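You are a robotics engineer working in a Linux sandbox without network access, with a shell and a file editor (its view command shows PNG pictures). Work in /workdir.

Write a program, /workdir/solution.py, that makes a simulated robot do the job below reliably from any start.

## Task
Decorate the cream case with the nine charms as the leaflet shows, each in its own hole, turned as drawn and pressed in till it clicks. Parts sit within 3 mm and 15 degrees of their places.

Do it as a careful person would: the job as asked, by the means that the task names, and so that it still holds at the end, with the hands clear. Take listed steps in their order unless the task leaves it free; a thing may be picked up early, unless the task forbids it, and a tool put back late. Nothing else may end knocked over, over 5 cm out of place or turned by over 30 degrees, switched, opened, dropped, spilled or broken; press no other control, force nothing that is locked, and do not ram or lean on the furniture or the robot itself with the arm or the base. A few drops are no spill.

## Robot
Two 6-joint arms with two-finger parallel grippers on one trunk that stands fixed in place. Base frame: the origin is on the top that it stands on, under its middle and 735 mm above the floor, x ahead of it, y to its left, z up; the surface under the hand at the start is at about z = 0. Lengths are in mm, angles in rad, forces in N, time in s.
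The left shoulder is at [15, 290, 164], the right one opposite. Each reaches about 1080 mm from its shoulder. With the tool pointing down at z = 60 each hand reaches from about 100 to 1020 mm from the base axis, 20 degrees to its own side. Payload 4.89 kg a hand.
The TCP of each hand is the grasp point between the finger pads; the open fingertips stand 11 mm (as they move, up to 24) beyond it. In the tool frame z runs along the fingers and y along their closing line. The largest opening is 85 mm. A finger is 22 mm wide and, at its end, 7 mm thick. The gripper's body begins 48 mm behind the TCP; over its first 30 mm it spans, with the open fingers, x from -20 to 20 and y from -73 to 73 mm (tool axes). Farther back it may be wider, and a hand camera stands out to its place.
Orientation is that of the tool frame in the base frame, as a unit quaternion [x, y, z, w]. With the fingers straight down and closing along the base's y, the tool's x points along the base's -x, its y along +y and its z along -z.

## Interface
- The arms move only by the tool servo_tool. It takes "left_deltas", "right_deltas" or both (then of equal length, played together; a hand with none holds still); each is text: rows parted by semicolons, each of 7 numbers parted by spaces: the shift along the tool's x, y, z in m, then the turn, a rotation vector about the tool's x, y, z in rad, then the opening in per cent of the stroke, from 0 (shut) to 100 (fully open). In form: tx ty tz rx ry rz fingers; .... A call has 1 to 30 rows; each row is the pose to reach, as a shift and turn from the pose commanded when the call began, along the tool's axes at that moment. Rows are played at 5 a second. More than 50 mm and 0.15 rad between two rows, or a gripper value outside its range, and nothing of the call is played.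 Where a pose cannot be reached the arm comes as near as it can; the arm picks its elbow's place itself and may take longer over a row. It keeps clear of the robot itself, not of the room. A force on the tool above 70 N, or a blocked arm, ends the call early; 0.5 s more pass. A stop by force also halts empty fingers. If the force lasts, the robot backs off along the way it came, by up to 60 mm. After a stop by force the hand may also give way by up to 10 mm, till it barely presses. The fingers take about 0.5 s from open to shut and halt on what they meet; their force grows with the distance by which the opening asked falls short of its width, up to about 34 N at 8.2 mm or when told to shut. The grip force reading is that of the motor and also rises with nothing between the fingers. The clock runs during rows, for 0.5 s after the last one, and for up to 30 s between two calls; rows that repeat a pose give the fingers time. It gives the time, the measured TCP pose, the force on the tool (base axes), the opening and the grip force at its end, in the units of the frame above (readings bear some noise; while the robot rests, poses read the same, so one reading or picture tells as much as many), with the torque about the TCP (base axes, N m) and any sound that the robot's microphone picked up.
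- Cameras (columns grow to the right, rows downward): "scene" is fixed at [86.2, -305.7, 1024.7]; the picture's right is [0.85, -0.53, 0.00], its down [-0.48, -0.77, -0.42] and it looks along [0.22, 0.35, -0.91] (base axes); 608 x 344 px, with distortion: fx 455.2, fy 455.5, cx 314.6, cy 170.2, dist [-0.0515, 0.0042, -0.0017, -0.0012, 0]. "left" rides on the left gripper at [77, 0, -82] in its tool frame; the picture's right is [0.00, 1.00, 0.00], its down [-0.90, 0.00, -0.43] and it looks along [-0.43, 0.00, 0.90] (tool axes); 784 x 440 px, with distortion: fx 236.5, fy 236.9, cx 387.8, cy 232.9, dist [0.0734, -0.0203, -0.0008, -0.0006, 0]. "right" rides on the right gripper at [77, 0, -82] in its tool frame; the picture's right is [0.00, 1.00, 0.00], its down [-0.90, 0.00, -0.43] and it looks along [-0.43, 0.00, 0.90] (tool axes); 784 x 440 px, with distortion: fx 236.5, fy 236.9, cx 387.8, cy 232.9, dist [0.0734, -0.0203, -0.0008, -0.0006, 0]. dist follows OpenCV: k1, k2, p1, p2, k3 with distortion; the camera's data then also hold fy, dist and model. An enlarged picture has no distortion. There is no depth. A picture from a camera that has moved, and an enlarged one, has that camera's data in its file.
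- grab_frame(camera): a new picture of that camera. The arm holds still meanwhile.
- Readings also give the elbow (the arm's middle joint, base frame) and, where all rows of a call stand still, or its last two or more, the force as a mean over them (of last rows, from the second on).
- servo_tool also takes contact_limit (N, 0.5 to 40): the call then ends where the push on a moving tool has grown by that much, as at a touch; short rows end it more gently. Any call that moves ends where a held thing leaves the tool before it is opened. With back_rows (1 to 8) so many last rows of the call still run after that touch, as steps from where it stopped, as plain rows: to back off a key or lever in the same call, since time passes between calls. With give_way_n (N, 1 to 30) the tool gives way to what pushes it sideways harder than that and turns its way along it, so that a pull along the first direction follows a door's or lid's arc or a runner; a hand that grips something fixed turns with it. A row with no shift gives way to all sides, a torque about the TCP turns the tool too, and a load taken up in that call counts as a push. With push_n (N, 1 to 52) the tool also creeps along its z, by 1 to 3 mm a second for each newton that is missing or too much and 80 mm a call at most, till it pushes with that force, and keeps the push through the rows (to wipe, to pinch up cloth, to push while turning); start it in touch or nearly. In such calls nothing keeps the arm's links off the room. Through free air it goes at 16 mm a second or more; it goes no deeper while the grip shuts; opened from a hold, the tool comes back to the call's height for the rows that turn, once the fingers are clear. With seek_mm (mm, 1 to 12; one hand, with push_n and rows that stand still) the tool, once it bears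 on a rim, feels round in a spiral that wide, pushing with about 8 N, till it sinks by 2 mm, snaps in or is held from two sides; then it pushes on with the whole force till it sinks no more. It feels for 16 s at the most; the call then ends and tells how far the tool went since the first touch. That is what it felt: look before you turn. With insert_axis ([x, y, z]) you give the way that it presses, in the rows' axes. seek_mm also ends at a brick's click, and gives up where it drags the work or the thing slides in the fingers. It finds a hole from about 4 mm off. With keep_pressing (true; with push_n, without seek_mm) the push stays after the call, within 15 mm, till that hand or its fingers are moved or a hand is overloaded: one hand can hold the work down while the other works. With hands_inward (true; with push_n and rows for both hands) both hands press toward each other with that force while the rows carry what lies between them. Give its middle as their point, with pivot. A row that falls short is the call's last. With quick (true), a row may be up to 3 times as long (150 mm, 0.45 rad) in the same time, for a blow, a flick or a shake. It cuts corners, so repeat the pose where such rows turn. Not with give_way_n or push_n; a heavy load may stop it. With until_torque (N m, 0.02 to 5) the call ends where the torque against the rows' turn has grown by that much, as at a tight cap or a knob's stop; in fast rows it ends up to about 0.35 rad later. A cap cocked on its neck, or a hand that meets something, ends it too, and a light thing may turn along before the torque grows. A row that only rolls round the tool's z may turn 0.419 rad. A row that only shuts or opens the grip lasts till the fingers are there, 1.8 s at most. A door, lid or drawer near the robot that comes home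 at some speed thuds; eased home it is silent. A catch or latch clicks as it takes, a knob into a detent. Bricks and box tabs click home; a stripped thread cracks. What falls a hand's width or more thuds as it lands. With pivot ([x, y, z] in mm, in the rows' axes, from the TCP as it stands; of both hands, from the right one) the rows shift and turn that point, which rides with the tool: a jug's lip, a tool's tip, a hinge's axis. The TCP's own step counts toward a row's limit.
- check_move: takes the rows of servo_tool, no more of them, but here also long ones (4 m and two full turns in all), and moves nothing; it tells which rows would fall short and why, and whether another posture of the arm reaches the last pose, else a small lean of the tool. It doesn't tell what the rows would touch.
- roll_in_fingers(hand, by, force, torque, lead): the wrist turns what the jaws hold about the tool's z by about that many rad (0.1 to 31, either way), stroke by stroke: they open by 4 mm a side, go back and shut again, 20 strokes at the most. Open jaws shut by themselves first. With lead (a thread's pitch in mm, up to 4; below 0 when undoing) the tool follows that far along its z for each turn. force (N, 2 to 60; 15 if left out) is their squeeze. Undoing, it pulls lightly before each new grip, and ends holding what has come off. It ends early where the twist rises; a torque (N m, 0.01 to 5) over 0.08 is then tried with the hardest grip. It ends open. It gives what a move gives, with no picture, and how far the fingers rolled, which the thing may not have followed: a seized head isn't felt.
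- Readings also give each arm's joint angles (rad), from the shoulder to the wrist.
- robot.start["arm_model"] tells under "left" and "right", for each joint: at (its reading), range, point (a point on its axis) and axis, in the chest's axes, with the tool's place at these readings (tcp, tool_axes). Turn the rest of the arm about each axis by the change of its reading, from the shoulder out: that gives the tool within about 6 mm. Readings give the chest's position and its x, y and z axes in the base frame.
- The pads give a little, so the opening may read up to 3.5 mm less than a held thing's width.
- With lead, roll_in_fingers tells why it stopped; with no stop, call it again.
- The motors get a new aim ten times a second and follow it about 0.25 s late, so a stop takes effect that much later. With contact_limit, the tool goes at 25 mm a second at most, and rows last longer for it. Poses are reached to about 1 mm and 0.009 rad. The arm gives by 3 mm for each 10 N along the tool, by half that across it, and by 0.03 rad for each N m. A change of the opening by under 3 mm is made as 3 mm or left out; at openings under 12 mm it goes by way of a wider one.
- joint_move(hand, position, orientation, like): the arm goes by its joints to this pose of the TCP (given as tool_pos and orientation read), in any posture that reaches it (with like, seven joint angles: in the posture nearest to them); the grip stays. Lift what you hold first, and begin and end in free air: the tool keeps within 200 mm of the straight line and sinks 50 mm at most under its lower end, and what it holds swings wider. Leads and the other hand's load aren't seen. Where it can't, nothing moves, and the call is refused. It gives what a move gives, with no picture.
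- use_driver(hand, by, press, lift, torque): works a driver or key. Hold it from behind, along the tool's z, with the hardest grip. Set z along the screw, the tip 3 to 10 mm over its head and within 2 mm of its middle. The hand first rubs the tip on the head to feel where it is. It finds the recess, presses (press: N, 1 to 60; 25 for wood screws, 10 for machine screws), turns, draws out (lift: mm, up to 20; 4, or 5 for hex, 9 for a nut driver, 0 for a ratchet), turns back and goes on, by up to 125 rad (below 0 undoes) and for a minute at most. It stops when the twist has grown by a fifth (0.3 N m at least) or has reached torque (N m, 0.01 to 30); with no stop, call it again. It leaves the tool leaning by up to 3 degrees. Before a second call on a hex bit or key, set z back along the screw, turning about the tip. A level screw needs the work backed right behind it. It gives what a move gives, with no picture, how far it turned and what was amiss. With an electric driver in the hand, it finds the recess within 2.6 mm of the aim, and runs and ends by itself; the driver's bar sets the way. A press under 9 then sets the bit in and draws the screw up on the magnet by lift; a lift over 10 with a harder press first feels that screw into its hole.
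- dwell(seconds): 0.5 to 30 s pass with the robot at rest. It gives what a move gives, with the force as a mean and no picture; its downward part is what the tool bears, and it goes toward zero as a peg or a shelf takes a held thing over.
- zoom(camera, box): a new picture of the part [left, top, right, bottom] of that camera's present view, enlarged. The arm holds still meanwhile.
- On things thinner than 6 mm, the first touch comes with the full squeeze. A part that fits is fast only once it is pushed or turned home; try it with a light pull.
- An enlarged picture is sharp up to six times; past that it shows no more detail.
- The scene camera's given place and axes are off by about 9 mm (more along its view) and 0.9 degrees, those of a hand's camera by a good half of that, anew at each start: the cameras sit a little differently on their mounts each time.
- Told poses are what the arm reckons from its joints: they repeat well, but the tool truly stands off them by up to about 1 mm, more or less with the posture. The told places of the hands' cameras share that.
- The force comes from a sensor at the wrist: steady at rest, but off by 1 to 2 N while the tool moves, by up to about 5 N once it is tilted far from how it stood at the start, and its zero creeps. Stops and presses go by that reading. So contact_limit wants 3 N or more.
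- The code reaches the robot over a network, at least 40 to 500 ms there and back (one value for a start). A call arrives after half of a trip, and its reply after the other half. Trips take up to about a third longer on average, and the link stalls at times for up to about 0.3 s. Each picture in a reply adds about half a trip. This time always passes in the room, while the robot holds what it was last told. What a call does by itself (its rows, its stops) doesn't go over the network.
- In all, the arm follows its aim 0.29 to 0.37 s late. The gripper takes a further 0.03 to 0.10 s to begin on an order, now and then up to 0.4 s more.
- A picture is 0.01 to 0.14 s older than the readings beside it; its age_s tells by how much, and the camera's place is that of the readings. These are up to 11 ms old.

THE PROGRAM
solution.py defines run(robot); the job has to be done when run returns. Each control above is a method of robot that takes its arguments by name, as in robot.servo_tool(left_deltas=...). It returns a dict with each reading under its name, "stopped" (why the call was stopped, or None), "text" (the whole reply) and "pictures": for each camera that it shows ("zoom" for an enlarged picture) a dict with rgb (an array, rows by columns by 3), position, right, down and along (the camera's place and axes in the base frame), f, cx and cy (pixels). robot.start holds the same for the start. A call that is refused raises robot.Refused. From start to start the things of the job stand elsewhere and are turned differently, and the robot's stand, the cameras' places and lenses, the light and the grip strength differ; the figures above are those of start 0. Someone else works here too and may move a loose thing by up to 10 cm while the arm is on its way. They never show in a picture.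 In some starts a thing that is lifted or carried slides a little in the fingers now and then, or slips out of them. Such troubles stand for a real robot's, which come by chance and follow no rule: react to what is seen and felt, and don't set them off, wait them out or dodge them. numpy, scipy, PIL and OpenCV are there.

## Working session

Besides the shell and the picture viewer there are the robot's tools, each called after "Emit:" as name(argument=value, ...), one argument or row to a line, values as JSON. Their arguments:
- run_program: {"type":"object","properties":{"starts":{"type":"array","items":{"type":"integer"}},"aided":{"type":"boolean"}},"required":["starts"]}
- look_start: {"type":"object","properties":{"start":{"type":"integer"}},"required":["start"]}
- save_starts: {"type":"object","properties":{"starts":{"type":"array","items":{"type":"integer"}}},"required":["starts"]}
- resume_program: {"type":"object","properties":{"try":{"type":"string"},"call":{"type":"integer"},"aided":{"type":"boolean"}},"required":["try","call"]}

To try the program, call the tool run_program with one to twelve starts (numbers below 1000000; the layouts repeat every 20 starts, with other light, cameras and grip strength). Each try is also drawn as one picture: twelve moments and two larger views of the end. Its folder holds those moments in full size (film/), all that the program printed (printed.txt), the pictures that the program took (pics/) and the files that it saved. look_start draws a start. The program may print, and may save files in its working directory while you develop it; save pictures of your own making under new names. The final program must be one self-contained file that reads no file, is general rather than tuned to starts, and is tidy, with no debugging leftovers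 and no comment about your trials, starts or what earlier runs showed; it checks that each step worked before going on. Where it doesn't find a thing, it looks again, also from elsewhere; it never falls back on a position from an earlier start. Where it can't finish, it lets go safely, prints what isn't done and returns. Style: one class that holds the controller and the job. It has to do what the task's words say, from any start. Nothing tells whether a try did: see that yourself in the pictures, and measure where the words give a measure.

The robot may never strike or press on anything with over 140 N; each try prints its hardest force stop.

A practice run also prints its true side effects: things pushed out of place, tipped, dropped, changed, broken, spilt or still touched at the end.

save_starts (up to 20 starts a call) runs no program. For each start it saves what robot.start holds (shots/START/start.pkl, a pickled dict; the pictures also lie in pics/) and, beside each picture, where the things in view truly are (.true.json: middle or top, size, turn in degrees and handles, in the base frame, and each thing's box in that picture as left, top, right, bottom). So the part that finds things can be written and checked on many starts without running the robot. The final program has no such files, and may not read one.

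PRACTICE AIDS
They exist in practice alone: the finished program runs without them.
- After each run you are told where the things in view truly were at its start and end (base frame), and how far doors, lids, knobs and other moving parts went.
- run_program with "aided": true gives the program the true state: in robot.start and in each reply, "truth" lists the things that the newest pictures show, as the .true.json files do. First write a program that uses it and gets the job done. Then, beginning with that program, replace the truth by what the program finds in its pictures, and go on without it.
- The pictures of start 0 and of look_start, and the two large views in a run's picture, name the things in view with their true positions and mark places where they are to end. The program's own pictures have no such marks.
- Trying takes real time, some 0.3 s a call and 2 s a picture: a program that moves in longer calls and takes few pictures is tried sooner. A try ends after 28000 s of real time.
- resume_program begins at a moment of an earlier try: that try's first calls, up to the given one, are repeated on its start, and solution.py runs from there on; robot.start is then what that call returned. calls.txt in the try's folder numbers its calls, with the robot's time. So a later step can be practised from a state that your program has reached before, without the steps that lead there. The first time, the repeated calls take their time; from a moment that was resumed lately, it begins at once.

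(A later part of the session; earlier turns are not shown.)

```bash
cd /workdir && sed -n 150,175p src/p1_shape.py | head -0; grep -n "def charm_shape" -A 24 src/p1_shape.py; cat src/p3_scene.py src/p4_find.py
```

```text
83:def charm_shape(kind):
84-    shape = SimpleNamespace(kind=kind, outline=charm_outline(kind), symmetry=SYMMETRY[kind])
85-    inside = np.zeros((1281, 1281), np.uint8)
86-    cv2.fillPoly(inside, [np.round(shape.outline[:, ::-1] * 40 + 640).astype(np.int32)], 1)
87-    shape.field = (cv2.distanceTransform(1 - inside, cv2.DIST_L2, 5)
88-                   - cv2.distanceTransform(inside, cv2.DIST_L2, 5))[::4, ::4] / 40
89-    hull = np.float32(shape.outline[ConvexHull(shape.outline).vertices])
90-    shape.hull = cv2.approxPolyDP(hull, 0.06, True)[:, 0].astype(float)
91-    eyes = sphere(1000)
92-    shape.eyes, shape.edges = cKDTree(eyes), visible_edges(shape, eyes)
93-    ring = carry(frame(spin(np.arange(12) * np.pi / 6)), [1, 0, 0])
94-    shape.peg = np.vstack([ring * PEG_TIP_RADIUS - PEG * UP, ring * PEG_RADIUS - (PEG - PEG_CHAMFER) * UP])
95-    rim = along_outline(shape.hull, 2.5)
96-    shape.points = np.vstack([rim, rim + MIDDLE, rim + HEAD * UP, shape.peg])
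97-    shape.grasps = np.concatenate([*rim_grasps(shape), face_grasps(shape)]).view(np.recarray)
98-    shape.grasps.way = np.cumsum(np.r_[0, angle_between(shape.grasps.tool[1:], shape.grasps.tool[:-1]) > 0.01])
99-    return shape
100-
101-
102-def along_outline(corners, step):
103-    """The corners of a polygon and points between them, at height 0."""
104-    points = np.vstack([np.linspace(a, b, int(np.linalg.norm(b - a) / step) + 1, endpoint=False)
105-                        for a, b in zip(corners, np.roll(corners, -1, 0))])
106-    return np.c_[points, np.zeros(len(points))]
107-

    # ---------------------------------------------------------------- board and leaflet

    def match_pattern(self, view, points, expected, around, spans, steps):
        """The flat pose at which points best show the expected brightness and warmth, and its score."""
        colours = opponent(cv2.GaussianBlur(view.rgb, (0, 0), 1.0))
        features = np.dstack([colours[..., 0], colours[..., 2]])
        expected = unit((expected - expected.mean(0)).T).T
        best, spans, steps = np.array(around, float), np.array(spans, float), np.array(steps, float)
        for _ in range(3):
            trials = best + grid(*[np.arange(-span, span + step / 2, step) for span, step in zip(spans, steps)])
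            scores = []
            for part in np.array_split(trials, len(trials) // 3000 + 1):
                poses = frame(spin(part[:, 2]), part * [1, 1, 0])
                seen = sample(features, project(view, carry(poses, points)))
                seen -= seen.mean(1, keepdims=True)
                scores.append(((seen * expected).sum(1) / (np.linalg.norm(seen, axis=1) + 0.2)).mean(1))
            scores = np.concatenate(scores)
            best, spans, steps = trials[scores.argmax()], 1.5 * steps, steps / 4
        return frame(spin(best[2]), best * [1, 1, 0]), scores.max()

    def find_board(self, hand):
        points, expected = [], []
        for xs, ys, z, look in (
                ([-68, -30, 0, 25, 68], [-36, -11, 11, 36], CASE_TOP, (1.0, 0.5)),
                ([-70, -35, 0, 35, 70], [-58, 58], 14, (-1.0, 0)), ([-89, 89], [-50, -25, 0, 25, 50], 14, (-1.0, 0)),
                ([-88, -55, -15, 25, 65, 98], [-203, -157, -112, 112, 157, 203], STAND_TOP, (0.4, 1.0)),
                ([-88, -45, 0, 45, 88], [-222, -92, -76, 76, 92, 222], 6, (0, 0)),
                ([-108, 118], [-200, -160, -120, -40, 0, 40, 120, 160, 200], 6, (0, 0))):
            points.extend(grid(xs, ys, [z]))
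            expected.extend([look] * (len(xs) * len(ys)))
        for x, y in ((340, 0), (300, 120), (300, -120)):
            if self.travel(hand, frame(pointing_down(0, 0.25), [x, y, 330]), STROKE):
                view = self.picture(hand)
                board, score = self.match_pattern(view, np.array(points), np.array(expected), (x - 40, y, 0),
                                                  (150, 180, 0.5), (10, 10, 0.1))
                if score > 0.75:
                    for each in self.hands.values():
                        each.board = board
                    return
        raise Trouble('the board with the case is not to be seen')

    @staticmethod
    def leaflet_face():
        """The leaflet's face in its standing frame: x up the page, y to the left."""
        return frame(turn([0, LEAFLET_LEAN - np.pi / 2, 0]))

    def find_leaflet(self, hand):
        points, expected = [], []
        for left, up, width, height, shade in LEAFLET_DRAWINGS:
            inside = np.vstack([grid(np.linspace(-0.38, 0.38, 4) * height, [4 - width / 2, width / 2 - 4], [0]),
                                grid([height / 2 - 4, 5 - height / 2], [-0.3 * width, 0.3 * width], [0])])
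            outside = np.vstack([grid(np.linspace(-0.38, 0.38, 4) * height, [-5 - width / 2, width / 2 + 5], [0]),
                                 grid([height / 2 + 5, -8 - height / 2], [-0.3 * width, 0.3 * width], [0])])
            points.extend(np.vstack([inside, outside]) + [up, left, 0])
            expected.extend([(-shade, 1.0)] * len(inside) + [(0.0, 0.0)] * len(outside))
        points = carry(self.leaflet_face(), points)
        x, y = hand.board[:2, 3]
        for aside in (0, 130, -130):
            if self.travel(hand, frame(pointing_down(0, -0.3), [x + 60, y + aside, 300]), STROKE):
                leaflet, score = self.match_pattern(self.picture(hand), points, np.array(expected),
                                                    (x + 220, y + aside, 0), (110, 220, 0.42), (6, 6, 0.07))
                if score > 0.62:
                    self.leaflet = leaflet
                    return
        raise Trouble('the leaflet is not to be seen')

    def read_plan(self, view, panel):
        """Take each charm's hole and turn from the drawing from above; tells whether all are plain."""
        step = 0.25
        image, points, _ = rectify(view, panel, 66, 44, step)
        colours = opponent(image)
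        ground = np.median(colours[130:-130, 100:-100], (0, 1))
        places, turns = [], []
        for charm in self.charms.values():
            angles = np.radians(np.arange(0, 360 / charm.shape.symmetry, 15))
            matches = []
            for angle in angles:
                cells = grid(*[np.arange(-32, 33) * step / LEAFLET_SCALE] * 2, [0]) @ spin(angle - np.pi / 2)
                inside = np.clip(0.5 - outline_distance(charm.shape, cells), 0, 1).reshape(65, 65, 1)
                drawing = np.float32(inside * (opponent(np.array(COLOURS[charm.kind], float)) - ground))
                matches.append(cv2.matchTemplate(colours, drawing, cv2.TM_CCOEFF_NORMED) + 0.004 * (angle == 0))
            k, i, j = np.unravel_index(np.argmax(matches), np.shape(matches))
            places.append(carry(inverse(panel), points[i + 32, j + 32]))
            turns.append(angles[k])
        drawn, holes = [(p - np.mean(p, 0))[:, :2] for p in (np.array(places) / LEAFLET_SCALE, CASE_HOLES)]
        apart = np.linalg.norm(drawn[:, None] - holes, axis=-1)
        rows, columns = linear_sum_assignment(apart)
        for charm, hole, angle in zip(self.charms.values(), columns, turns):
            charm.hole, charm.turn = hole, angle
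        return apart[rows, columns].max() < 7

    def read_leaflet(self, hand):
        left, up = LEAFLET_DRAWINGS[-1][:2]
        panel = self.leaflet @ self.leaflet_face() @ frame(p=[up, left, 0])
        for back, aside, height in ((70, -30, 250), (60, -90, 230), (70, 20, 250), (40, -60, 290), (90, -120, 210)):
            if (self.travel(hand, self.leaflet @ frame(pointing_down(0, -0.85), [-back, aside, height]), STROKE)
                    and self.read_plan(self.zoom(hand, panel[:3, 3], 70), panel)):
                return
        raise Trouble('the leaflet cannot be read')

    def find_rims(self, view, plane, half_x, half_y, radius):
        """The middles of round rims of one radius on a plane, in the plane's frame."""
        step = 0.25
        image, points, covered = rectify(view, plane, half_x, half_y, step)
        gx, gy = slopes(opponent(image) * np.float32([1, 2, 3]), 1.0)
        xx, xy, yy = (gx * gx).sum(-1), (gx * gy).sum(-1), (gy * gy).sum(-1)
        rim = np.zeros(covered.shape, np.float32)
        for a in np.arange(16) * np.pi / 16:
            c, s = float(np.cos(a)), float(np.sin(a))
            across = np.maximum(xx * c * c + 2 * xy * c * s + yy * s * s, 0)
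            edge = np.maximum(np.sqrt(across) - np.sqrt(np.maximum(xx + yy - across, 0)), 0) * covered
            for reach in (radius / step, -radius / step):
                shift = np.float32([[1, 0, reach * c], [0, 1, reach * s]])
                rim += cv2.warpAffine(edge / (edge + 0.05), shift, rim.shape[::-1]) / 32
        spots = []
        for i, j in np.argwhere((rim == cv2.dilate(rim, np.ones((25, 25)))) & (rim > 0.33)):
            near = np.s_[max(i - 4, 0):i + 5, max(j - 4, 0):j + 5]
            weight = np.maximum(rim[near] - 0.8 * rim[i, j], 0)
            spots.append(np.tensordot(weight, points[near], 2) / weight.sum())
        spots = np.reshape(spots, (-1, 3))
        return carry(inverse(plane), spots[~self.behind_gripper(view, spots, 4)])[:, :2]

    def find_holes(self, view, board):
        """The pixels at which the holes of the case show in a view, and which of them were seen."""
        plane = board @ frame(p=[0, 0, CASE_TOP])
        holes, spots = CASE_HOLES[:, :2], self.find_rims(view, plane, 88, 50, CASE_HOLE_RADIUS)
        trials = [spot + scale * (holes - hole) for scale in (0.94, 1, 1.06) for hole in holes for spot in spots
                  if np.linalg.norm(spot - hole) < 22]
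        if not trials:
            return np.zeros((len(holes), 2)), np.zeros(len(holes), bool)
        tree, terms = cKDTree(spots), np.c_[holes, np.ones(len(holes))]
        guess = max(trials, key=lambda trial: np.exp(-(tree.query(trial)[0] / 3.5) ** 2).sum())
        for limit in (4.5, 3, 1.5):
            distance, nearest = tree.query(guess)
            seen = distance < limit
            if seen.sum() > 4:
                guess = terms @ np.linalg.lstsq(terms[seen], spots[nearest[seen]], rcond=None)[0]
        return project(view, carry(plane, np.c_[spots[nearest], np.zeros(len(holes))])), seen & (seen.sum() > 6)

    def fit_mount(self, views, guess):
        """The camera's mount and the board's pose that agree with views of the case, or None."""
        def unpack(x):
            return MOUNT @ frame(turn(x[3:6]), x[:3]), guess @ frame(spin(x[9]), x[6:9])

        def residuals(x):
            mount, board = unpack(x)
            errors = [x[:3] / 8, x[3:6] / 0.015, x[6:8] / 30, x[8:9] / 1.5, x[9:] / 0.1]
            for view, (pixels, seen) in zip(views, found):
                view.pose = view.tool @ mount
                errors.append((project(view, carry(board, CASE_HOLES)) - pixels)[seen].ravel())
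            return np.concatenate(errors)

        x = np.zeros(10)
        for _ in range(2):
            found = [self.find_holes(view, unpack(x)[1]) for view in views]
            if sum(seen.any() for _, seen in found) < 5:
                return None
            x = least_squares(residuals, x, x_scale='jac').x
            x = least_squares(residuals, x, loss='cauchy', x_scale='jac').x
            error = np.quantile(np.abs(residuals(x)[10:]), 0.8)
        return unpack(x) if error < 2 else None

    def calibrate(self, hand):
        """Fit the camera's mount and the board's pose to pictures of the holes in the case."""
        self.park(self.other(hand))
        top = carry(hand.board, [-12, 0, CASE_TOP])
        for extra in (0, 20, 40):
            views = []
            for yaw, pitch, ahead, aside, height in CALIBRATION_VIEWS:
                yaw *= -hand.sign * (1 - extra / 100)
                place = top + spin(yaw) @ [ahead, -aside * hand.sign, height + extra]
                if self.travel(hand, frame(pointing_down(yaw, pitch), place), STROKE):
                    views.append(self.zoom(hand, top, 78))
            fit = self.fit_mount(views, hand.board)
            if fit:
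                hand.mount, hand.board = fit
                return
        raise Trouble(f'the {hand.side} camera cannot be calibrated on the case')

    def view_points(self, hand, target, count, taken=()):
        """Go to poses from which the camera sees a point from different sides; yields at each."""
        options = [(yaw, offset) for yaw in np.radians(np.arange(-180, 180, 30))
                   for offset in ((-62, 0), (12, 62), (12, -62), (-45, 55), (-45, -55), (5, 0))]
        floor = TRAVEL_HEIGHT + TIP - hand.mount[2, 3]
        eyes = np.array([[*(target + spin(yaw) @ [*offset, 0])[:2], floor] for yaw, offset in options])
        axes = np.array([pointing_down(yaw) for yaw, _ in options])
        poses = frame(axes, eyes - axes @ hand.mount[:3, 3])
        usable = self.arm_margin(hand, poses, TRAVEL_OPENING + 6) > 0
        roll = self.joints(hand, poses)[0][:, 5]
        directions = unit(eyes - target)
        low = target + grid([-7, 7], [-7, 7], [-3])
        blocked = np.array([self.behind_bench(hand, eye, low).mean() for eye in eyes])
        taken, failures = list(taken), 0
        while count and usable.any() and failures < 14:
            apart = np.arccos(np.clip(directions @ np.array(taken).T, -1, 1)).min(1) if taken else 0
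            effort = np.abs(roll - self.joints(hand, hand.commanded[None])[0][0, 5])
            merit = np.minimum(apart, 0.75) - 0.1 * effort - 0.4 * blocked - 0.15 * (directions[:, 2] > 0.97)
            best = np.where(usable, merit, -np.inf).argmax()
            usable[best] = False
            if self.travel(hand, poses[best], TRAVEL_OPENING):
                taken.append(directions[best])
                count -= 1
                yield directions[best]
            else:
                failures += 1
                usable &= np.linalg.norm(poses[:, :3, 3] - poses[best, :3, 3], axis=1) > 25

    def rise(self):
        """Lift both hands above the height of the leaflet and draw them back."""
        for hand in self.hands.values():
            p = hand.commanded[:3, 3]
            high = frame(hand.commanded[:3, :3], [p[0], p[1], max(p[2], 330)])
            back = frame(high[:3, :3], [min(p[0], 340), p[1], high[2, 3]])
            if not self.play(hand, self.line(hand.commanded, [high, back])):
                raise Trouble(f'the {hand.side} hand cannot draw back')

    # ---------------------------------------------------------------- finding charms

    def survey(self, hand):
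        """Picture a hand's side of the bench from above, from other places each time."""
        self.park(self.other(hand))
        spread, hand.views = 1.0 if hand.views else 0.0, []
        for x, y in SURVEY_PLACES:
            dx, dy, dz, yaw = spread * self.chance.uniform(-1, 1, 4) * [35, 35, 25, 0.5]
            place = carry(hand.board, [x + dx, y * hand.sign + dy, 230 + dz])
            if self.travel(hand, frame(pointing_down(yaw, 0.3), place), STROKE):
                hand.views.append(self.picture(hand))

    def list_spots(self):
        """Note for each loose charm where the surveys suggest that it lies, the likeliest place first."""
        xs, ys = np.arange(-290, 300, 2.0), np.arange(-470, 471, 2.0)
        cells = grid(xs, ys, [7]).reshape(len(xs), len(ys), 3)
        for x, y, hx, hy, top in BLOCKS:
            cells[(np.abs(cells[..., 0] - x) < hx) & (np.abs(cells[..., 1] - y) < hy), 2] = top + 7
        loose = [charm for charm in self.charms.values() if not charm.done]
        totals, count = np.zeros((len(loose), len(xs), len(ys))), 0
        for hand in self.hands.values():
            points = carry(hand.board, cells)
            free = np.hypot(points[..., 0] - ARM_FOOT[0], np.abs(points[..., 1]) - ARM_FOOT[1]) > ARM_FOOT[2]
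            for view in hand.views:
                eye, pixels = view.pose[:3, 3], project(view, points)
                seen = free & in_picture(view, pixels, 4) & (unit(eye - points)[..., 2] > 0.6)
                near = points[seen]
                seen[seen] = ~(self.behind_gripper(view, near, 7) | self.behind_bench(hand, eye, near)) & np.all(
                    [self.room_distance(hand, near + share * (eye - near)) > 2 for share in (0, 0.1, 0.2, 0.4)], 0)
                colours = opponent(sample(view.rgb, pixels))
                colours[..., 1:] -= np.median(colours[seen], 0)[1:]
                count = count + seen
                for charm, total in zip(loose, totals):
                    total += cv2.dilate(blob_strength(charm.kind, colours, seen), np.ones((3, 3))) * seen
        for charm in self.charms.values():
            if charm.done:
                totals[:, np.linalg.norm(cells - CASE_HOLES[charm.hole], axis=-1) < 14] = 0
        for charm, total in zip(loose, totals):
            strength = cv2.GaussianBlur(total / (count + 0.4), (0, 0), 1.2)
            peaks = (strength == cv2.dilate(strength, np.ones((17, 17)))) & (strength > 0.08)
            charm.spots, charm.pose = list(cells[peaks][np.argsort(-strength[peaks])[:5]]), None

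    def hands_for(self, spot):
        """Both hands, the one on the side of a spot on the board first."""
        return sorted(self.hands.values(), key=lambda hand: -hand.sign * carry(hand.board, spot)[1])

    def hider(self, hand):
        return lambda view, points: (self.behind_gripper(view, points, 0.3)
                                     | self.behind_bench(hand, view.pose[:3, 3], points, -0.5))

    def examine(self, charm, spot):
        """Fit a charm's pose to close pictures of a spot; tells whether it is surely there."""
        shape = charm.shape
        for hand in self.hands_for(spot):
            self.park(self.other(hand))
            point, hidden, views = carry(hand.board, spot), self.hider(hand), []
            for _ in self.view_points(hand, point.copy(), 5):
                views.append(self.zoom(hand, point, 24))
                if len(views) < 3:
                    continue
                for _ in range(2):
                    nears = [close_up(view, charm.kind, point) for view in views]
                    pose, _, share = fit_charm(shape, coarse_poses(shape, nears, point), nears, hidden)
                    if np.linalg.norm(carry(pose, MIDDLE) - point) < 7:
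                        break
                    point = carry(pose, MIDDLE)
                if share < 0.4:
                    return False
                peg = peg_evidence(shape, pose, nears, hidden) - peg_evidence(shape, pose @ FLIP, nears, hidden)
                if share > (0.72 if len(views) < 5 else 0.68) and abs(peg) > 2.5:
                    charm.pose = inverse(hand.board) @ (pose if peg > 0 else pose @ FLIP)
                    charm.spots = [carry(charm.pose, MIDDLE)]
                    return True
        return False

    def locate(self, charm):
        """Find how a charm lies: where it is thought to be, else after looking round again."""
        charm.pose = None
        for attempt in range(5):
            if attempt:
                for hand in sorted(self.hands.values(), key=lambda each: each.parked):
                    self.survey(hand)
                self.list_spots()
            if any(self.examine(charm, spot) for spot in charm.spots[:attempt + 1]):
                break
        else:
            raise Trouble('it is not to be seen')
        for each in self.charms.values():
            if each.pose is None and each.spots and np.linalg.norm(each.spots[0] - charm.spots[0]) < 42:
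                self.examine(each, each.spots[0])

    def glance(self, hand, charm, expected, stiffness):
        """Fit a charm to one new picture, near the pose that is expected; None if it is not there."""
        middle = carry(expected, MIDDLE)
        near = close_up(self.zoom(hand, middle, 22), charm.kind, middle)
        i, j, pitch, yaw = grid([0, -3, 3], [0, -3, 3], *[[0, -0.25, 0.25, -0.5, 0.5]] * 2).T
        R = turn(pitch[:, None] * hand.measured[:3, 1]) @ expected[:3, :3] @ spin(yaw)
        guesses = frame(R, middle + np.c_[i, j] @ near.pose[:3, :2].T - R @ MIDDLE)
        prior = expected, np.diag(np.repeat(stiffness, 3))
        pose, _, share = fit_charm(charm.shape, guesses, [near], self.hider(hand), prior)
        return nearest_twin(charm.shape, pose, expected) if share > 0.55 else None
```

```bash
cd /workdir && cat src/p5_plan.py src/p6_job.py; cat dev_job.py; cat lg.py
```

```text
    # ---------------------------------------------------------------- planning

    def seats(self, hand, charm):
        """The poses, alike by the head's symmetry, in which a charm sits in its hole as drawn."""
        turns = charm.turn - np.pi / 2 + np.arange(charm.shape.symmetry) * 2 * np.pi / charm.shape.symmetry
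        return hand.board @ frame(spin(turns), CASE_HOLES[charm.hole])

    def other_charms(self, hand, charm):
        """Points on all charms but one; a ball stands for one whose pose is not known."""
        clouds = [np.zeros((0, 3))]
        for each in self.charms.values():
            if each is not charm and each.pose is not None:
                clouds.append(carry(each.pose, each.shape.points))
            elif each is not charm and each.spots:
                clouds.append(each.spots[0] + 13 * sphere(90))
        return carry(hand.board, np.vstack(clouds))

    def clearance(self, hand, charm, tools, widths, gap):
        """How near the gripper comes to the bench and other charms while its fingers move by a gap."""
        others = self.other_charms(hand, charm)
        others = others[cKDTree(tools[:, :3, 3] + TIP * tools[:, :3, 2]).query(others)[0] < 45]
        pad, body, spread = pad_points(0, 2.8), body_points(2 * gap), body_points(2) - body_points(0)
        outward = np.sign(pad[:, 1:2] + np.repeat([[1e-6], [-1e-6]], len(pad) // 2, 0)) * [0, 1, 0]
        pad = pad * [1, 1 + gap / PAD_THICK, 1]
        results = []
        for part in np.array_split(np.arange(len(tools)), len(tools) // 1000 + 1):
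            T, inner = tools[part], widths[part, None, None] / 2
            distance = np.minimum(self.bench_distance(hand, carry(T, pad + inner * outward)).min(1),
                                  self.bench_distance(hand, carry(T, body + inner * spread)).min(1) - BODY_MARGIN)
            local = carry(inverse(T), others)
            local[..., 1] = np.abs(local[..., 1]) - inner[..., 0] - gap / 2
            for middle, half in (([0, PAD_THICK / 2, TIP - 30], [PAD_HALF, (PAD_THICK + gap) / 2, 30]),
                                 ([0, 10, TIP - 36], [7.5, 3.5 + gap / 2, 30])):
                distance = np.minimum(distance, box_distance(local, np.array(middle), half).min(1, initial=9))
            results.append(distance)
        return np.concatenate(results)

    def hole_options(self, hand, charm, grasps, least):
        """Rows of merit, grasp and seat for putting a charm straight into its hole."""
        lowest = carry(grasps.tool, grid([-PAD_HALF, PAD_HALF], [0], [TIP]))[..., 2].min(1)
        slant = np.arccos(np.clip(-grasps.tool[:, 2, 2], -1, 1))
        merit = grasps.merit - 6 * slant ** 2
        usable = np.flatnonzero((slant < 0.9) & (lowest > least))
        seats = self.seats(hand, charm)
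        usable = usable[np.argsort(-merit[usable])[:6000 // len(seats)]]
        if not len(usable):
            return np.zeros((0, 3))
        grasp, seat = grid(usable, np.arange(len(seats))).astype(int).T
        tools = seats[seat] @ grasps.tool[grasp]
        room = self.clearance(hand, charm, tools, grasps.width[grasp], RELEASE_GAP)
        merit = merit[grasp] + 2 * np.minimum(room, 2) - 0.1 * angle_between(tools, hand.commanded)
        return np.c_[merit, grasp, seat][room > least]

    def stand_options(self, charm, grasps):
        """Rows of merit, grasp and lean of the tool for laying a charm on a stand, nearer to face up."""
        options = []
        for lean, axes in enumerate(lay_down_axes()):
            up = grasps.tool[:, :3, :3] @ axes[2]
            tilt = np.degrees(np.arccos(np.clip(up[:, 2], -1, 1)))
            height = np.sum(up * grasps.tool[:, :3, 3], 1) - (up @ charm.shape.points.T).min(1)
            room = height + lowest_reach(axes, grasps.width + 2 * LAY_GAP)
            gain = np.select([tilt < 53, tilt < 105], [-2 - tilt / 30, -12 - np.abs(tilt - 85) / 15], -26)
            merit = (grasps.merit + gain + 0.6 * np.minimum(room - 2, 0) - 2 * np.arccos(-axes[2, 2]) ** 2
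                     - 2 * charm.layings)
            options.append(np.c_[merit, np.arange(len(grasps)), np.full(len(grasps), lean)][room > -5])
        return np.vstack(options)

    def free_spots(self, hand, charm):
        spots = carry(hand.board, STAND_SPOTS)
        return spots[cKDTree(self.other_charms(hand, charm)).query(spots)[0] > 30]

    def stand_pose(self, hand, charm, grasp, axes):
        """A tool pose in reach that lays the held charm on a free part of a stand, or None."""
        spots = self.free_spots(hand, charm)
        spot, yaw = grid(np.arange(len(spots)), np.arange(12) * np.pi / 6).T
        tools = frame(spin(yaw) @ axes)
        points = carry(tools @ inverse(grasp.tool), charm.shape.points)
        lowest = np.minimum(points[..., 2].min(1), lowest_reach(axes, grasp.width + 2 * LAY_GAP) - 1.5)
        tools[:, :3, 3] = spots[spot.astype(int)] - np.c_[points[..., :2].mean(1), lowest]
        usable = self.clearance(hand, charm, tools, np.full(len(tools), grasp.width), LAY_GAP) > 1
        margin = np.minimum(self.arm_margin(hand, tools, TRAVEL_OPENING), 40)
        q = self.joints(hand, tools)[0]
        merit = (margin / 20 + 2 * np.sin(q[:, 4]) - 0.3 * np.abs(q[:, 5]) - np.abs(q[:, 2] - 1.8)
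                 + hand.sign * tools[:, 1, 3] / 100 + self.chance.uniform(0, 0.3 * charm.tries, len(tools)))
        usable &= margin > 5
        return tools[np.where(usable, merit, -np.inf).argmax()] if usable.any() else None

    def placings(self, hand, charm, grasps, least):
        """Ways to put a charm down from these grasps, the best first: grasp, tool pose, into its hole."""
        if not len(grasps):
            return
        into_hole, onto_stand = self.hole_options(hand, charm, grasps, least), self.stand_options(charm, grasps)
        options, seats, tried = np.vstack([into_hole, onto_stand]), self.seats(hand, charm), set()
        for row in np.argsort(-options[:, 0]):
            grasp, final, choice = grasps[int(options[row, 1])], row < len(into_hole), int(options[row, 2])
            if (grasp.way, final, choice) in tried:
                continue
            tried.add((grasp.way, final, choice))
            tool = seats[choice] @ grasp.tool if final else self.stand_pose(hand, charm, grasp, lay_down_axes()[choice])
            if tool is not None and self.arm_margin(hand, np.array([tool, shifted(tool, 25 * UP)]), 24).min() > 0:
                yield grasp, tool, final
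            if len(tried) > 150:
                return

    def pickings(self, hand, charm, gap, least):
        """The grasps with which a hand can take a charm as it lies, rated also for that."""
        grasps, pose = charm.shape.grasps, hand.board @ charm.pose
        grasps = grasps[grasps.tool[:, :3, 2] @ pose[2, :3] < -0.48]
        tools = pose @ grasps.tool
        _, first, way = np.unique(grasps.way, return_index=True, return_inverse=True)
        margin = np.minimum(self.arm_margin(hand, tools[first], 24),
                            self.arm_margin(hand, tools[first] @ frame(p=-APPROACH * UP), 24))[way]
        lowest = carry(tools, grid([-PAD_HALF, PAD_HALF], [-14, 14], [TIP]))
        usable = (margin > 0) & (self.bench_distance(hand, lowest).min(1) > -1)
        grasps, tools, margin = grasps[usable], tools[usable], margin[usable]
        if len(grasps):
            room = self.clearance(hand, charm, tools, grasps.width, gap)
            grasps.merit += (2 * np.minimum(room, 2) + 0.15 * np.minimum(room, 5) + 0.04 * np.minimum(margin, 25)
                             - 1.2 * np.arccos(np.clip(-tools[:, 2, 2], -1, 1)) ** 2
                             + self.chance.uniform(0, 0.25 * charm.tries, len(first))[way[usable]])
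            grasps = grasps[room > least]
        return grasps

    # ---------------------------------------------------------------- handling

    @staticmethod
    def holds(hand):
        return hand.asked == 0 and hand.opening > 5

    def set_opening(self, hand, opening):
        """Small changes of the opening are not exact, so go by way of a wider one."""
        if abs(hand.opening - opening) < 4:
            self.grip(hand, opening + 9)
        self.grip(hand, opening)

    def lift(self, hand, height):
        return self.play(hand, self.line(hand.commanded, [shifted(hand.commanded, height * UP)], 10))

    def approach(self, charm):
        """Bring a hand over a charm for the best grasp that leads on: gives the hand and its plan."""
        for gap, least in PICK_ROOM:
            for hand in self.hands_for(charm.spots[0]):
                grasps = self.pickings(hand, charm, gap, least)
                for grasp, target, final in islice(self.placings(hand, charm, grasps, 0.8), 10):
                    self.park(self.other(hand))
                    tool = hand.board @ charm.pose @ grasp.tool
                    above, over = tool @ frame(p=-APPROACH * UP), shifted(target, HOVER * UP)
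                    onward = next(self.routes(hand, shifted(tool, APPROACH * UP), over, grasp.width), None)
                    if (onward is not None and self.travel(hand, above, TRAVEL_OPENING)
                            and self.in_reach(hand, np.array([tool, *onward, target]), grasp.width)):
                        return hand, SimpleNamespace(grasp=grasp, gap=gap, target=target, final=final)
        raise Trouble('no grasp of it is in reach')

    def take(self, hand, charm, grasp, gap):
        """Grip a charm from above it and lift it; gives the grasp as it should now be."""
        self.set_opening(hand, grasp.width + 2 * gap)
        expected = hand.board @ charm.pose
        pose = self.glance(hand, charm, expected, LYING)
        if pose is None or np.linalg.norm(carry(pose, MIDDLE) - carry(expected, MIDDLE)) > 2.5:
            raise Trouble('it has moved')
        tool = shifted(expected @ grasp.tool, carry(pose, MIDDLE) - carry(expected, MIDDLE))
        charm.pose = None
        self.slide(hand, tool @ frame(p=-13 * UP))
        if not self.slide(hand, tool, 4, contact_limit=5):
            short = np.linalg.norm((hand.measured - tool)[:3, 3])
            self.slide(hand, hand.commanded @ frame(p=-(0.6 if short < 1.5 else APPROACH) * UP))
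            if short >= 1.5:
                raise Trouble('the fingers met something on their way to it')
        held = inverse(pose) @ hand.measured
        self.grip(hand, grasp.width - 1.5)
        self.grip(hand, 0)
        if abs(hand.opening - grasp.width) > 3:
            self.release(hand, grasp.width + 2 * gap)
            raise Trouble('the fingers did not close on it as they should')
        self.lift(hand, APPROACH)
        return grasp_table(held[None], hand.opening, 0)

    def look_in_hand(self, hand, charm, held):
        """The grasp as a picture shows it now."""
        if not self.holds(hand):
            raise Trouble('it slipped out of the fingers')
        inside = inverse(held.tool[0])
        across = carry(inside, charm.shape.points)[:, 1]
        pose = self.glance(hand, charm, hand.measured @ shifted(inside, [0, -(across.max() + across.min()) / 2, 0]), HELD)
        if pose is None:
            raise Trouble('it is not to be seen between the fingers')
        return grasp_table((inverse(pose) @ hand.measured)[None], hand.opening, 0)

    def carry_to(self, hand, pose):
        """Take a held charm to a tool pose; tells whether there was a way."""
        arrived = self.slide(hand, pose) if self.is_near(hand, pose) else self.travel(hand, pose)
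        if not self.holds(hand):
            raise Trouble('it slipped out of the fingers')
        return arrived

    @staticmethod
    def is_near(hand, pose):
        return np.linalg.norm((pose - hand.measured)[:3, 3]) < 7 and angle_between(pose, hand.measured) < 0.2

    def push_home(self, hand, tool):
        """Push straight down from a tool pose until the peg clicks, then unload; tells whether it did."""
        axes = tool[:3, :3]
        for force in (20, 32):
            self.slide(hand, shifted(tool, -force * axes @ (GIVE * axes[2])), 2, pressing=True)
            clicked = 'snap' in self.heard
            if clicked:
                break
        self.slide(hand, shifted(tool, (hand.measured[2, 3] - tool[2, 3] + 0.3) * UP), pressing=True)
        return clicked

    def enter(self, hand, tool):
        """Lower the held charm's peg into its hole, feeling for it if need be; tells whether it is in."""
        self.slide(hand, shifted(tool, (PEG + 2.5) * UP), 5, contact_limit=6)
        self.slide(hand, shifted(tool, -UP), 1.5, pressing=True, contact_limit=8)
        return hand.measured[2, 3] - tool[2, 3] < 2.3

    def release(self, hand, opening):
        self.grip(hand, opening)
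        self.slide(hand, hand.commanded @ frame(p=-APPROACH * UP), 7)

    def lay_down(self, hand, charm, tool):
        if self.slide(hand, shifted(tool, 4 * UP), 6, contact_limit=4):
            self.slide(hand, tool, 1.5, contact_limit=3)
        spots = carry(hand.board, STAND_SPOTS)
        charm.spots = [STAND_SPOTS[np.linalg.norm(spots - carry(tool, TIP * UP), axis=1).argmin()] + 7 * UP]
        charm.layings += 1
        self.release(hand, hand.opening + 2 * LAY_GAP)

    def put_in(self, hand, charm, held):
        """Press a held charm into its hole, or lay it on a stand if it is not held well for that."""
        for _ in range(8):
            held = self.look_in_hand(hand, charm, held)
            for _, tool, final in self.placings(hand, charm, held, 0.1):
                over = shifted(tool, HOVER * UP)
                looked_there = self.is_near(hand, over)
                if self.carry_to(hand, over):
                    break
            else:
                raise Trouble('there is no way to put it down as it is held')
            if not final:
                return self.lay_down(hand, charm, tool)
            if looked_there and self.enter(hand, tool):
                charm.clicked = self.push_home(hand, tool)
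                self.release(hand, hand.opening + 2 * RELEASE_GAP)
                return self.inspect(hand, charm)
            self.slide(hand, over)
        raise Trouble('its peg does not find the hole')

    def move(self, charm):
        """Take a charm to its hole, or to a stand where it will lie better for that."""
        hand, plan = self.approach(charm)
        held = self.take(hand, charm, plan.grasp, plan.gap)
        charm.clicked = False
        if plan.final:
            self.put_in(hand, charm, held)
        elif self.carry_to(hand, shifted(plan.target, HOVER * UP)):
            self.lay_down(hand, charm, plan.target)
        else:
            raise Trouble('there is no way to the stand')

    def put_aside(self, hand, charm):
        """Lay a held charm on a stand by touch alone, however it sits in the fingers."""
        self.lift(hand, APPROACH)
        for spot in sorted(self.free_spots(hand, charm), key=lambda p: -hand.sign * p[1]):
            tool = frame(pointing_down(), spot + (TIP + 1) * UP)
            if self.holds(hand) and self.travel(hand, shifted(tool, 24 * UP)):
                self.lay_down(hand, charm, tool)

    def press(self, charm):
        """Press on the face of a charm that stands in its hole with the shut fingers."""
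        for hand in sorted(self.hands.values(), key=lambda each: each.parked):
            self.park(self.other(hand))
            tool = frame(pointing_down(), carry(self.seats(hand, charm)[0], (HEAD + TIP) * UP))
            if self.travel(hand, shifted(tool, HOVER * UP), 0):
                self.slide(hand, tool, 3, contact_limit=5)
                self.push_home(hand, tool)
                charm.clicked = True
                self.release(hand, 0)
                self.grip(hand, TRAVEL_OPENING)
                return self.inspect(hand, charm)
        raise Trouble('it cannot be reached to press it')

    def inspect(self, hand, charm):
        """Note a charm's pose from a new picture of its hole."""
        seat = self.seats(hand, charm)[0]
        pose = self.glance(hand, charm, seat, HELD)
        charm.pose = None if pose is None else inverse(hand.board) @ pose
        charm.spots = [CASE_HOLES[charm.hole] + MIDDLE]

    def is_seated(self, charm):
        """Whether a charm was last seen in its hole and turned as drawn."""
        hand = self.hands['left']
        return (charm.pose is not None and angle_between(self.seats(hand, charm), hand.board @ charm.pose).min() < 0.17
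                and np.linalg.norm(carry(charm.pose, MIDDLE) - CASE_HOLES[charm.hole] - MIDDLE) < 2)

    # ---------------------------------------------------------------- the job

    def prepare(self):
        left, right = self.hands['left'], self.hands['right']
        self.rise()
        self.park(right)
        self.find_board(left)
        self.find_leaflet(left)
        self.calibrate(left)
        self.find_leaflet(left)
        self.read_leaflet(left)
        self.survey(left)
        self.calibrate(right)
        self.survey(right)
        self.list_spots()

    def attempt(self, charm):
        try:
            self.locate(charm)
            if not self.is_seated(charm):
                self.move(charm)
            if self.is_seated(charm) and not charm.clicked:
                self.press(charm)
            charm.done = self.is_seated(charm)
        except Trouble as trouble:
            charm.trouble = str(trouble)
            for hand in self.hands.values():
                if self.holds(hand):
                    self.put_aside(hand, charm)
        charm.tries += 1

    def decorate(self):
        for charm in sorted(self.charms.values(), key=lambda each: (each.hole // 3, -each.hole)):
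            while not charm.done and charm.tries < 8:
                self.attempt(charm)

    def work(self):
        self.prepare()
        self.decorate()
        for hand in self.hands.values():
            self.park(hand)

import pickle, time, traceback
def _err(shape, pose, t):
    lo, hi = shape.outline.min(0), shape.outline.max(0); best = None
    for k in range(shape.symmetry):
        Q = pose @ frame(spin(k * 2 * np.pi / shape.symmetry)); c = carry(Q, [*((lo + hi) / 2), 2.0])
        dy = (np.degrees(np.arctan2(Q[1, 0], Q[0, 0])) - t['yaw'] + 180) % 360 - 180
        e = np.linalg.norm(c - t['centre']) + abs(dy) / 20
        if best is None or e < best[0]: best = (e, c - t['centre'], np.degrees(np.arccos(np.clip(Q[2, 2], -1, 1))) - t.get('tilt', 0), dy)
    return f'err {best[1].round(1)} tilt {best[2]:.1f} yaw {best[3]:.1f}'
class Spy:
    def __init__(self, robot): self._r = robot; self.n = 0; self.T = {}; self.t = 0
    def __getattr__(self, k):
        f = getattr(self._r, k)
        if k in ('start', 'Refused'): return f
        def call(**a):
            self.n += 1; r = self.last = f(**a); self.t = r.get('time_s', self.t)
            for t in r.get('truth') or []: self.T[t['name']] = t
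            return r
        return call
class Dev(CharmFitter):
    def log(self, *a): print(f'[{self.robot.n} {self.robot.t:.0f}s]', *a)
    def err(self, charm, pose):
        for name, t in self.robot.T.items():
            if name.endswith(charm.kind + ' charm'): return _err(charm.shape, pose, t)
        return ''
    def play(self, hand, rows, *a, **k):
        ok = super().play(hand, rows, *a, **k)
        if not ok or self.heard not in ('', 'heard: snap'):
            why = self.reply['stopped'] or ' '.join(l for l in self.reply['text'].splitlines() if not l.startswith(('left', 'right', 'chest', 'time')))
            self.log('   play', ok, k, 'to go', (np.array(rows)[-1, :3, 3] - hand.measured[:3, 3]).round(1), 'F', hand.force, 'op', hand.opening, self.heard, why.replace('stopped in ', '').replace('the force on the tool changed by as much as was asked', 'CONTACT').split('; the comm')[0][:300])
        return ok
    def in_reach(self, hand, rows, opening):
        ok = super().in_reach(hand, rows, opening)
        if not ok: self.C.append(dict(n=self.robot.n, side=hand.side, start=hand.commanded, rows=rows, other=self.other(hand).commanded, opening=opening, text=self.robot.last['text']))
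        return ok
    def examine(self, charm, spot):
        ok = super().examine(charm, spot); h = self.hands_for(spot)[0]
        self.log(' examine', charm.kind, np.round(spot), ok, *([f'tilt {np.degrees(np.arccos(charm.pose[2,2])):.0f}', self.err(charm, h.board @ charm.pose)] if ok else []))
        return ok
    def survey(self, hand):
        super().survey(hand); self.log(' survey', hand.side, len(hand.views))
    def zoom(self, hand, p, r):
        self.view = super().zoom(hand, p, r); return self.view
    def glance(self, hand, charm, expected, stiffness):
        pose = super().glance(hand, charm, expected, stiffness)
        d = dict(vars(self.view)); d['rgb'] = self.view.rgb.round().astype(np.uint8)
        self.G.append(dict(n=self.robot.n, kind=charm.kind, view=d, expected=expected, pose=pose, stiffness=stiffness, board=hand.board, holds=self.holds(hand),
                           truth=[t for n, t in self.robot.T.items() if n.endswith(charm.kind + ' charm')]))
        if pose is None: self.log('  glance NONE; expected', self.err(charm, expected))
        else: self.log('  glance', 'held' if self.holds(hand) else 'free', 'shift', ((carry(pose, MIDDLE) - carry(expected, MIDDLE)) @ hand.measured[:3, :3]).round(1), f'turn {np.degrees(angle_between(pose, expected)):.1f}', self.err(charm, pose))
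        return pose
    def approach(self, charm):
        hand, p = super().approach(charm); g = p.grasp; tool = hand.board @ charm.pose @ g.tool
        base = charm.shape.grasps.merit[np.abs(charm.shape.grasps.tool - g.tool).sum((1, 2)).argmin()]
        to = 'HOLE' if p.final else f'st{np.degrees(np.arccos((p.target @ inverse(g.tool))[2, 2].clip(-1, 1))):.0f}'
        self.log(' approach', hand.side, to, f'gap {p.gap} w {g.width:.1f} grip {base:.1f} lean {np.degrees(np.arccos(-tool[2,2])):.0f} slant {np.degrees(np.arccos(-g.tool[2,2].clip(-1, 1))):.0f} room {self.clearance(hand, charm, tool[None], np.array([g.width]), p.gap)[0]:.1f}')
        return hand, p
    def take(self, hand, *a):
        r = super().take(hand, *a); self.log('  took', hand.opening); return r
    def enter(self, hand, tool):
        r = super().enter(hand, tool); self.log('  enter', r, (hand.measured - tool)[:3, 3].round(1), hand.force); return r
    def push_home(self, hand, tool):
        r = super().push_home(hand, tool); self.log('  push', r, (hand.measured - tool)[:3, 3].round(1), hand.force); return r
    def lay_down(self, hand, charm, tool):
        self.log('  lay'); super().lay_down(hand, charm, tool)
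    def press(self, charm):
        self.log('  PRESS'); super().press(charm)
    def attempt(self, charm):
        charm.trouble = ''; self.log('ATTEMPT', charm.kind, charm.tries); super().attempt(charm)
        self.log('RESULT', charm.kind, charm.done, charm.trouble)
def run(robot):
    import sys; sys.stdout = open('log.txt', 'w', buffering=1); np.set_printoptions(suppress=True)
    c = Dev(Spy(robot)); c.G = []; c.C = []
    try: c.work()
    except Exception: traceback.print_exc(file=sys.stdout)
    finally:
        c.log('END', 'done', sum(ch.done for ch in c.charms.values()), 'tries', sum(ch.tries for ch in c.charms.values()), 'cpu', round(time.process_time()))
        pickle.dump(c.C, open('checks.pkl', 'wb')); pickle.dump(c.G, open('glances.pkl', 'wb'))
# compact log view: one line per attempt
import sys,re
def show(folder, all_=False):
    out=[]; cur=None
    for l in open(folder+'/log.txt'):
        l=l.rstrip(); m=re.match(r'\[(\d+) (\d+)s\] +(.*)',l)
        if not m: out.append((True,l)); continue
        n,t,s=m.groups()
        if s.startswith('ATTEMPT'): cur=[f'{n} {s[8:]}:']; odd=False; n0=int(n)
        elif s.startswith('END'): out.append((True,s))
        elif cur is None: 
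            if not s.startswith('survey'): out.append((True,n+' '+s[:200]))
        elif s.startswith('RESULT'):
            r=s.split(' ',2)[2].strip(); 
            if int(n)-n0>110: odd=True; cur.append(f'CALLS {int(n)-n0}')
            out.append((odd or (r not in('True','False')),' '.join(cur)+' => '+r)); cur=None
        elif s.startswith('examine'):
            if 'True' in s: cur.append(re.search(r'tilt \d+',s).group().replace('tilt ','t') if s.split()[1]==cur[0].split()[1] else 'nb')
            else: cur.append('NOTFOUND'); odd=True
        elif s.startswith('survey'): cur.append('S')
        elif s.startswith('approach'):
            w=s.split(); cur.append(f'{w[1][0]} {w[2]} w{w[6]} g{w[8]} l{w[10]} s{w[12]} r{w[14]}'+('' if w[4]=='2.4' else ' gap'+w[4]))
            if w[2]=='HOLE' and float(w[8])<2: odd=True
        elif s.startswith('glance NONE'): cur.append('GNONE'); odd=True
        elif s.startswith('glance held'):
            sh=[float(x) for x in re.search(r'shift \[(.*?)\]',s).group(1).split()]; tn=float(re.search(r'turn ([\d.]+)',s).group(1)); d=sum(x*x for x in sh)**.5
            if d>1.5 or tn>10: cur.append(f'SLID({d:.1f},{tn:.0f})'); odd=True
        elif s.startswith('enter False'): cur.append('MISS'); odd=True
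        elif s.startswith('push False'): cur.append('NOCLICK'); odd=True
        elif s.startswith('lay'):
            if 'HOLE' in ' '.join(cur): cur.append('LAY'); odd=True
        elif s.startswith('play'):
            if 'CONTACT' in s and ("limit': 8" in s or "limit': 3" in s): continue
            cur.append('['+n+' '+re.sub(r' +',' ',s[5:])[:170]+']'); odd=True
        elif s[:3].isupper(): cur.append(s[:80]); odd=True
    print('==',folder); 
    for o,s in out:
        if o or all_: print(s)
a=[x for x in sys.argv[1:] if x!='-a']
for f in a: show(f,'-a' in sys.argv)
```

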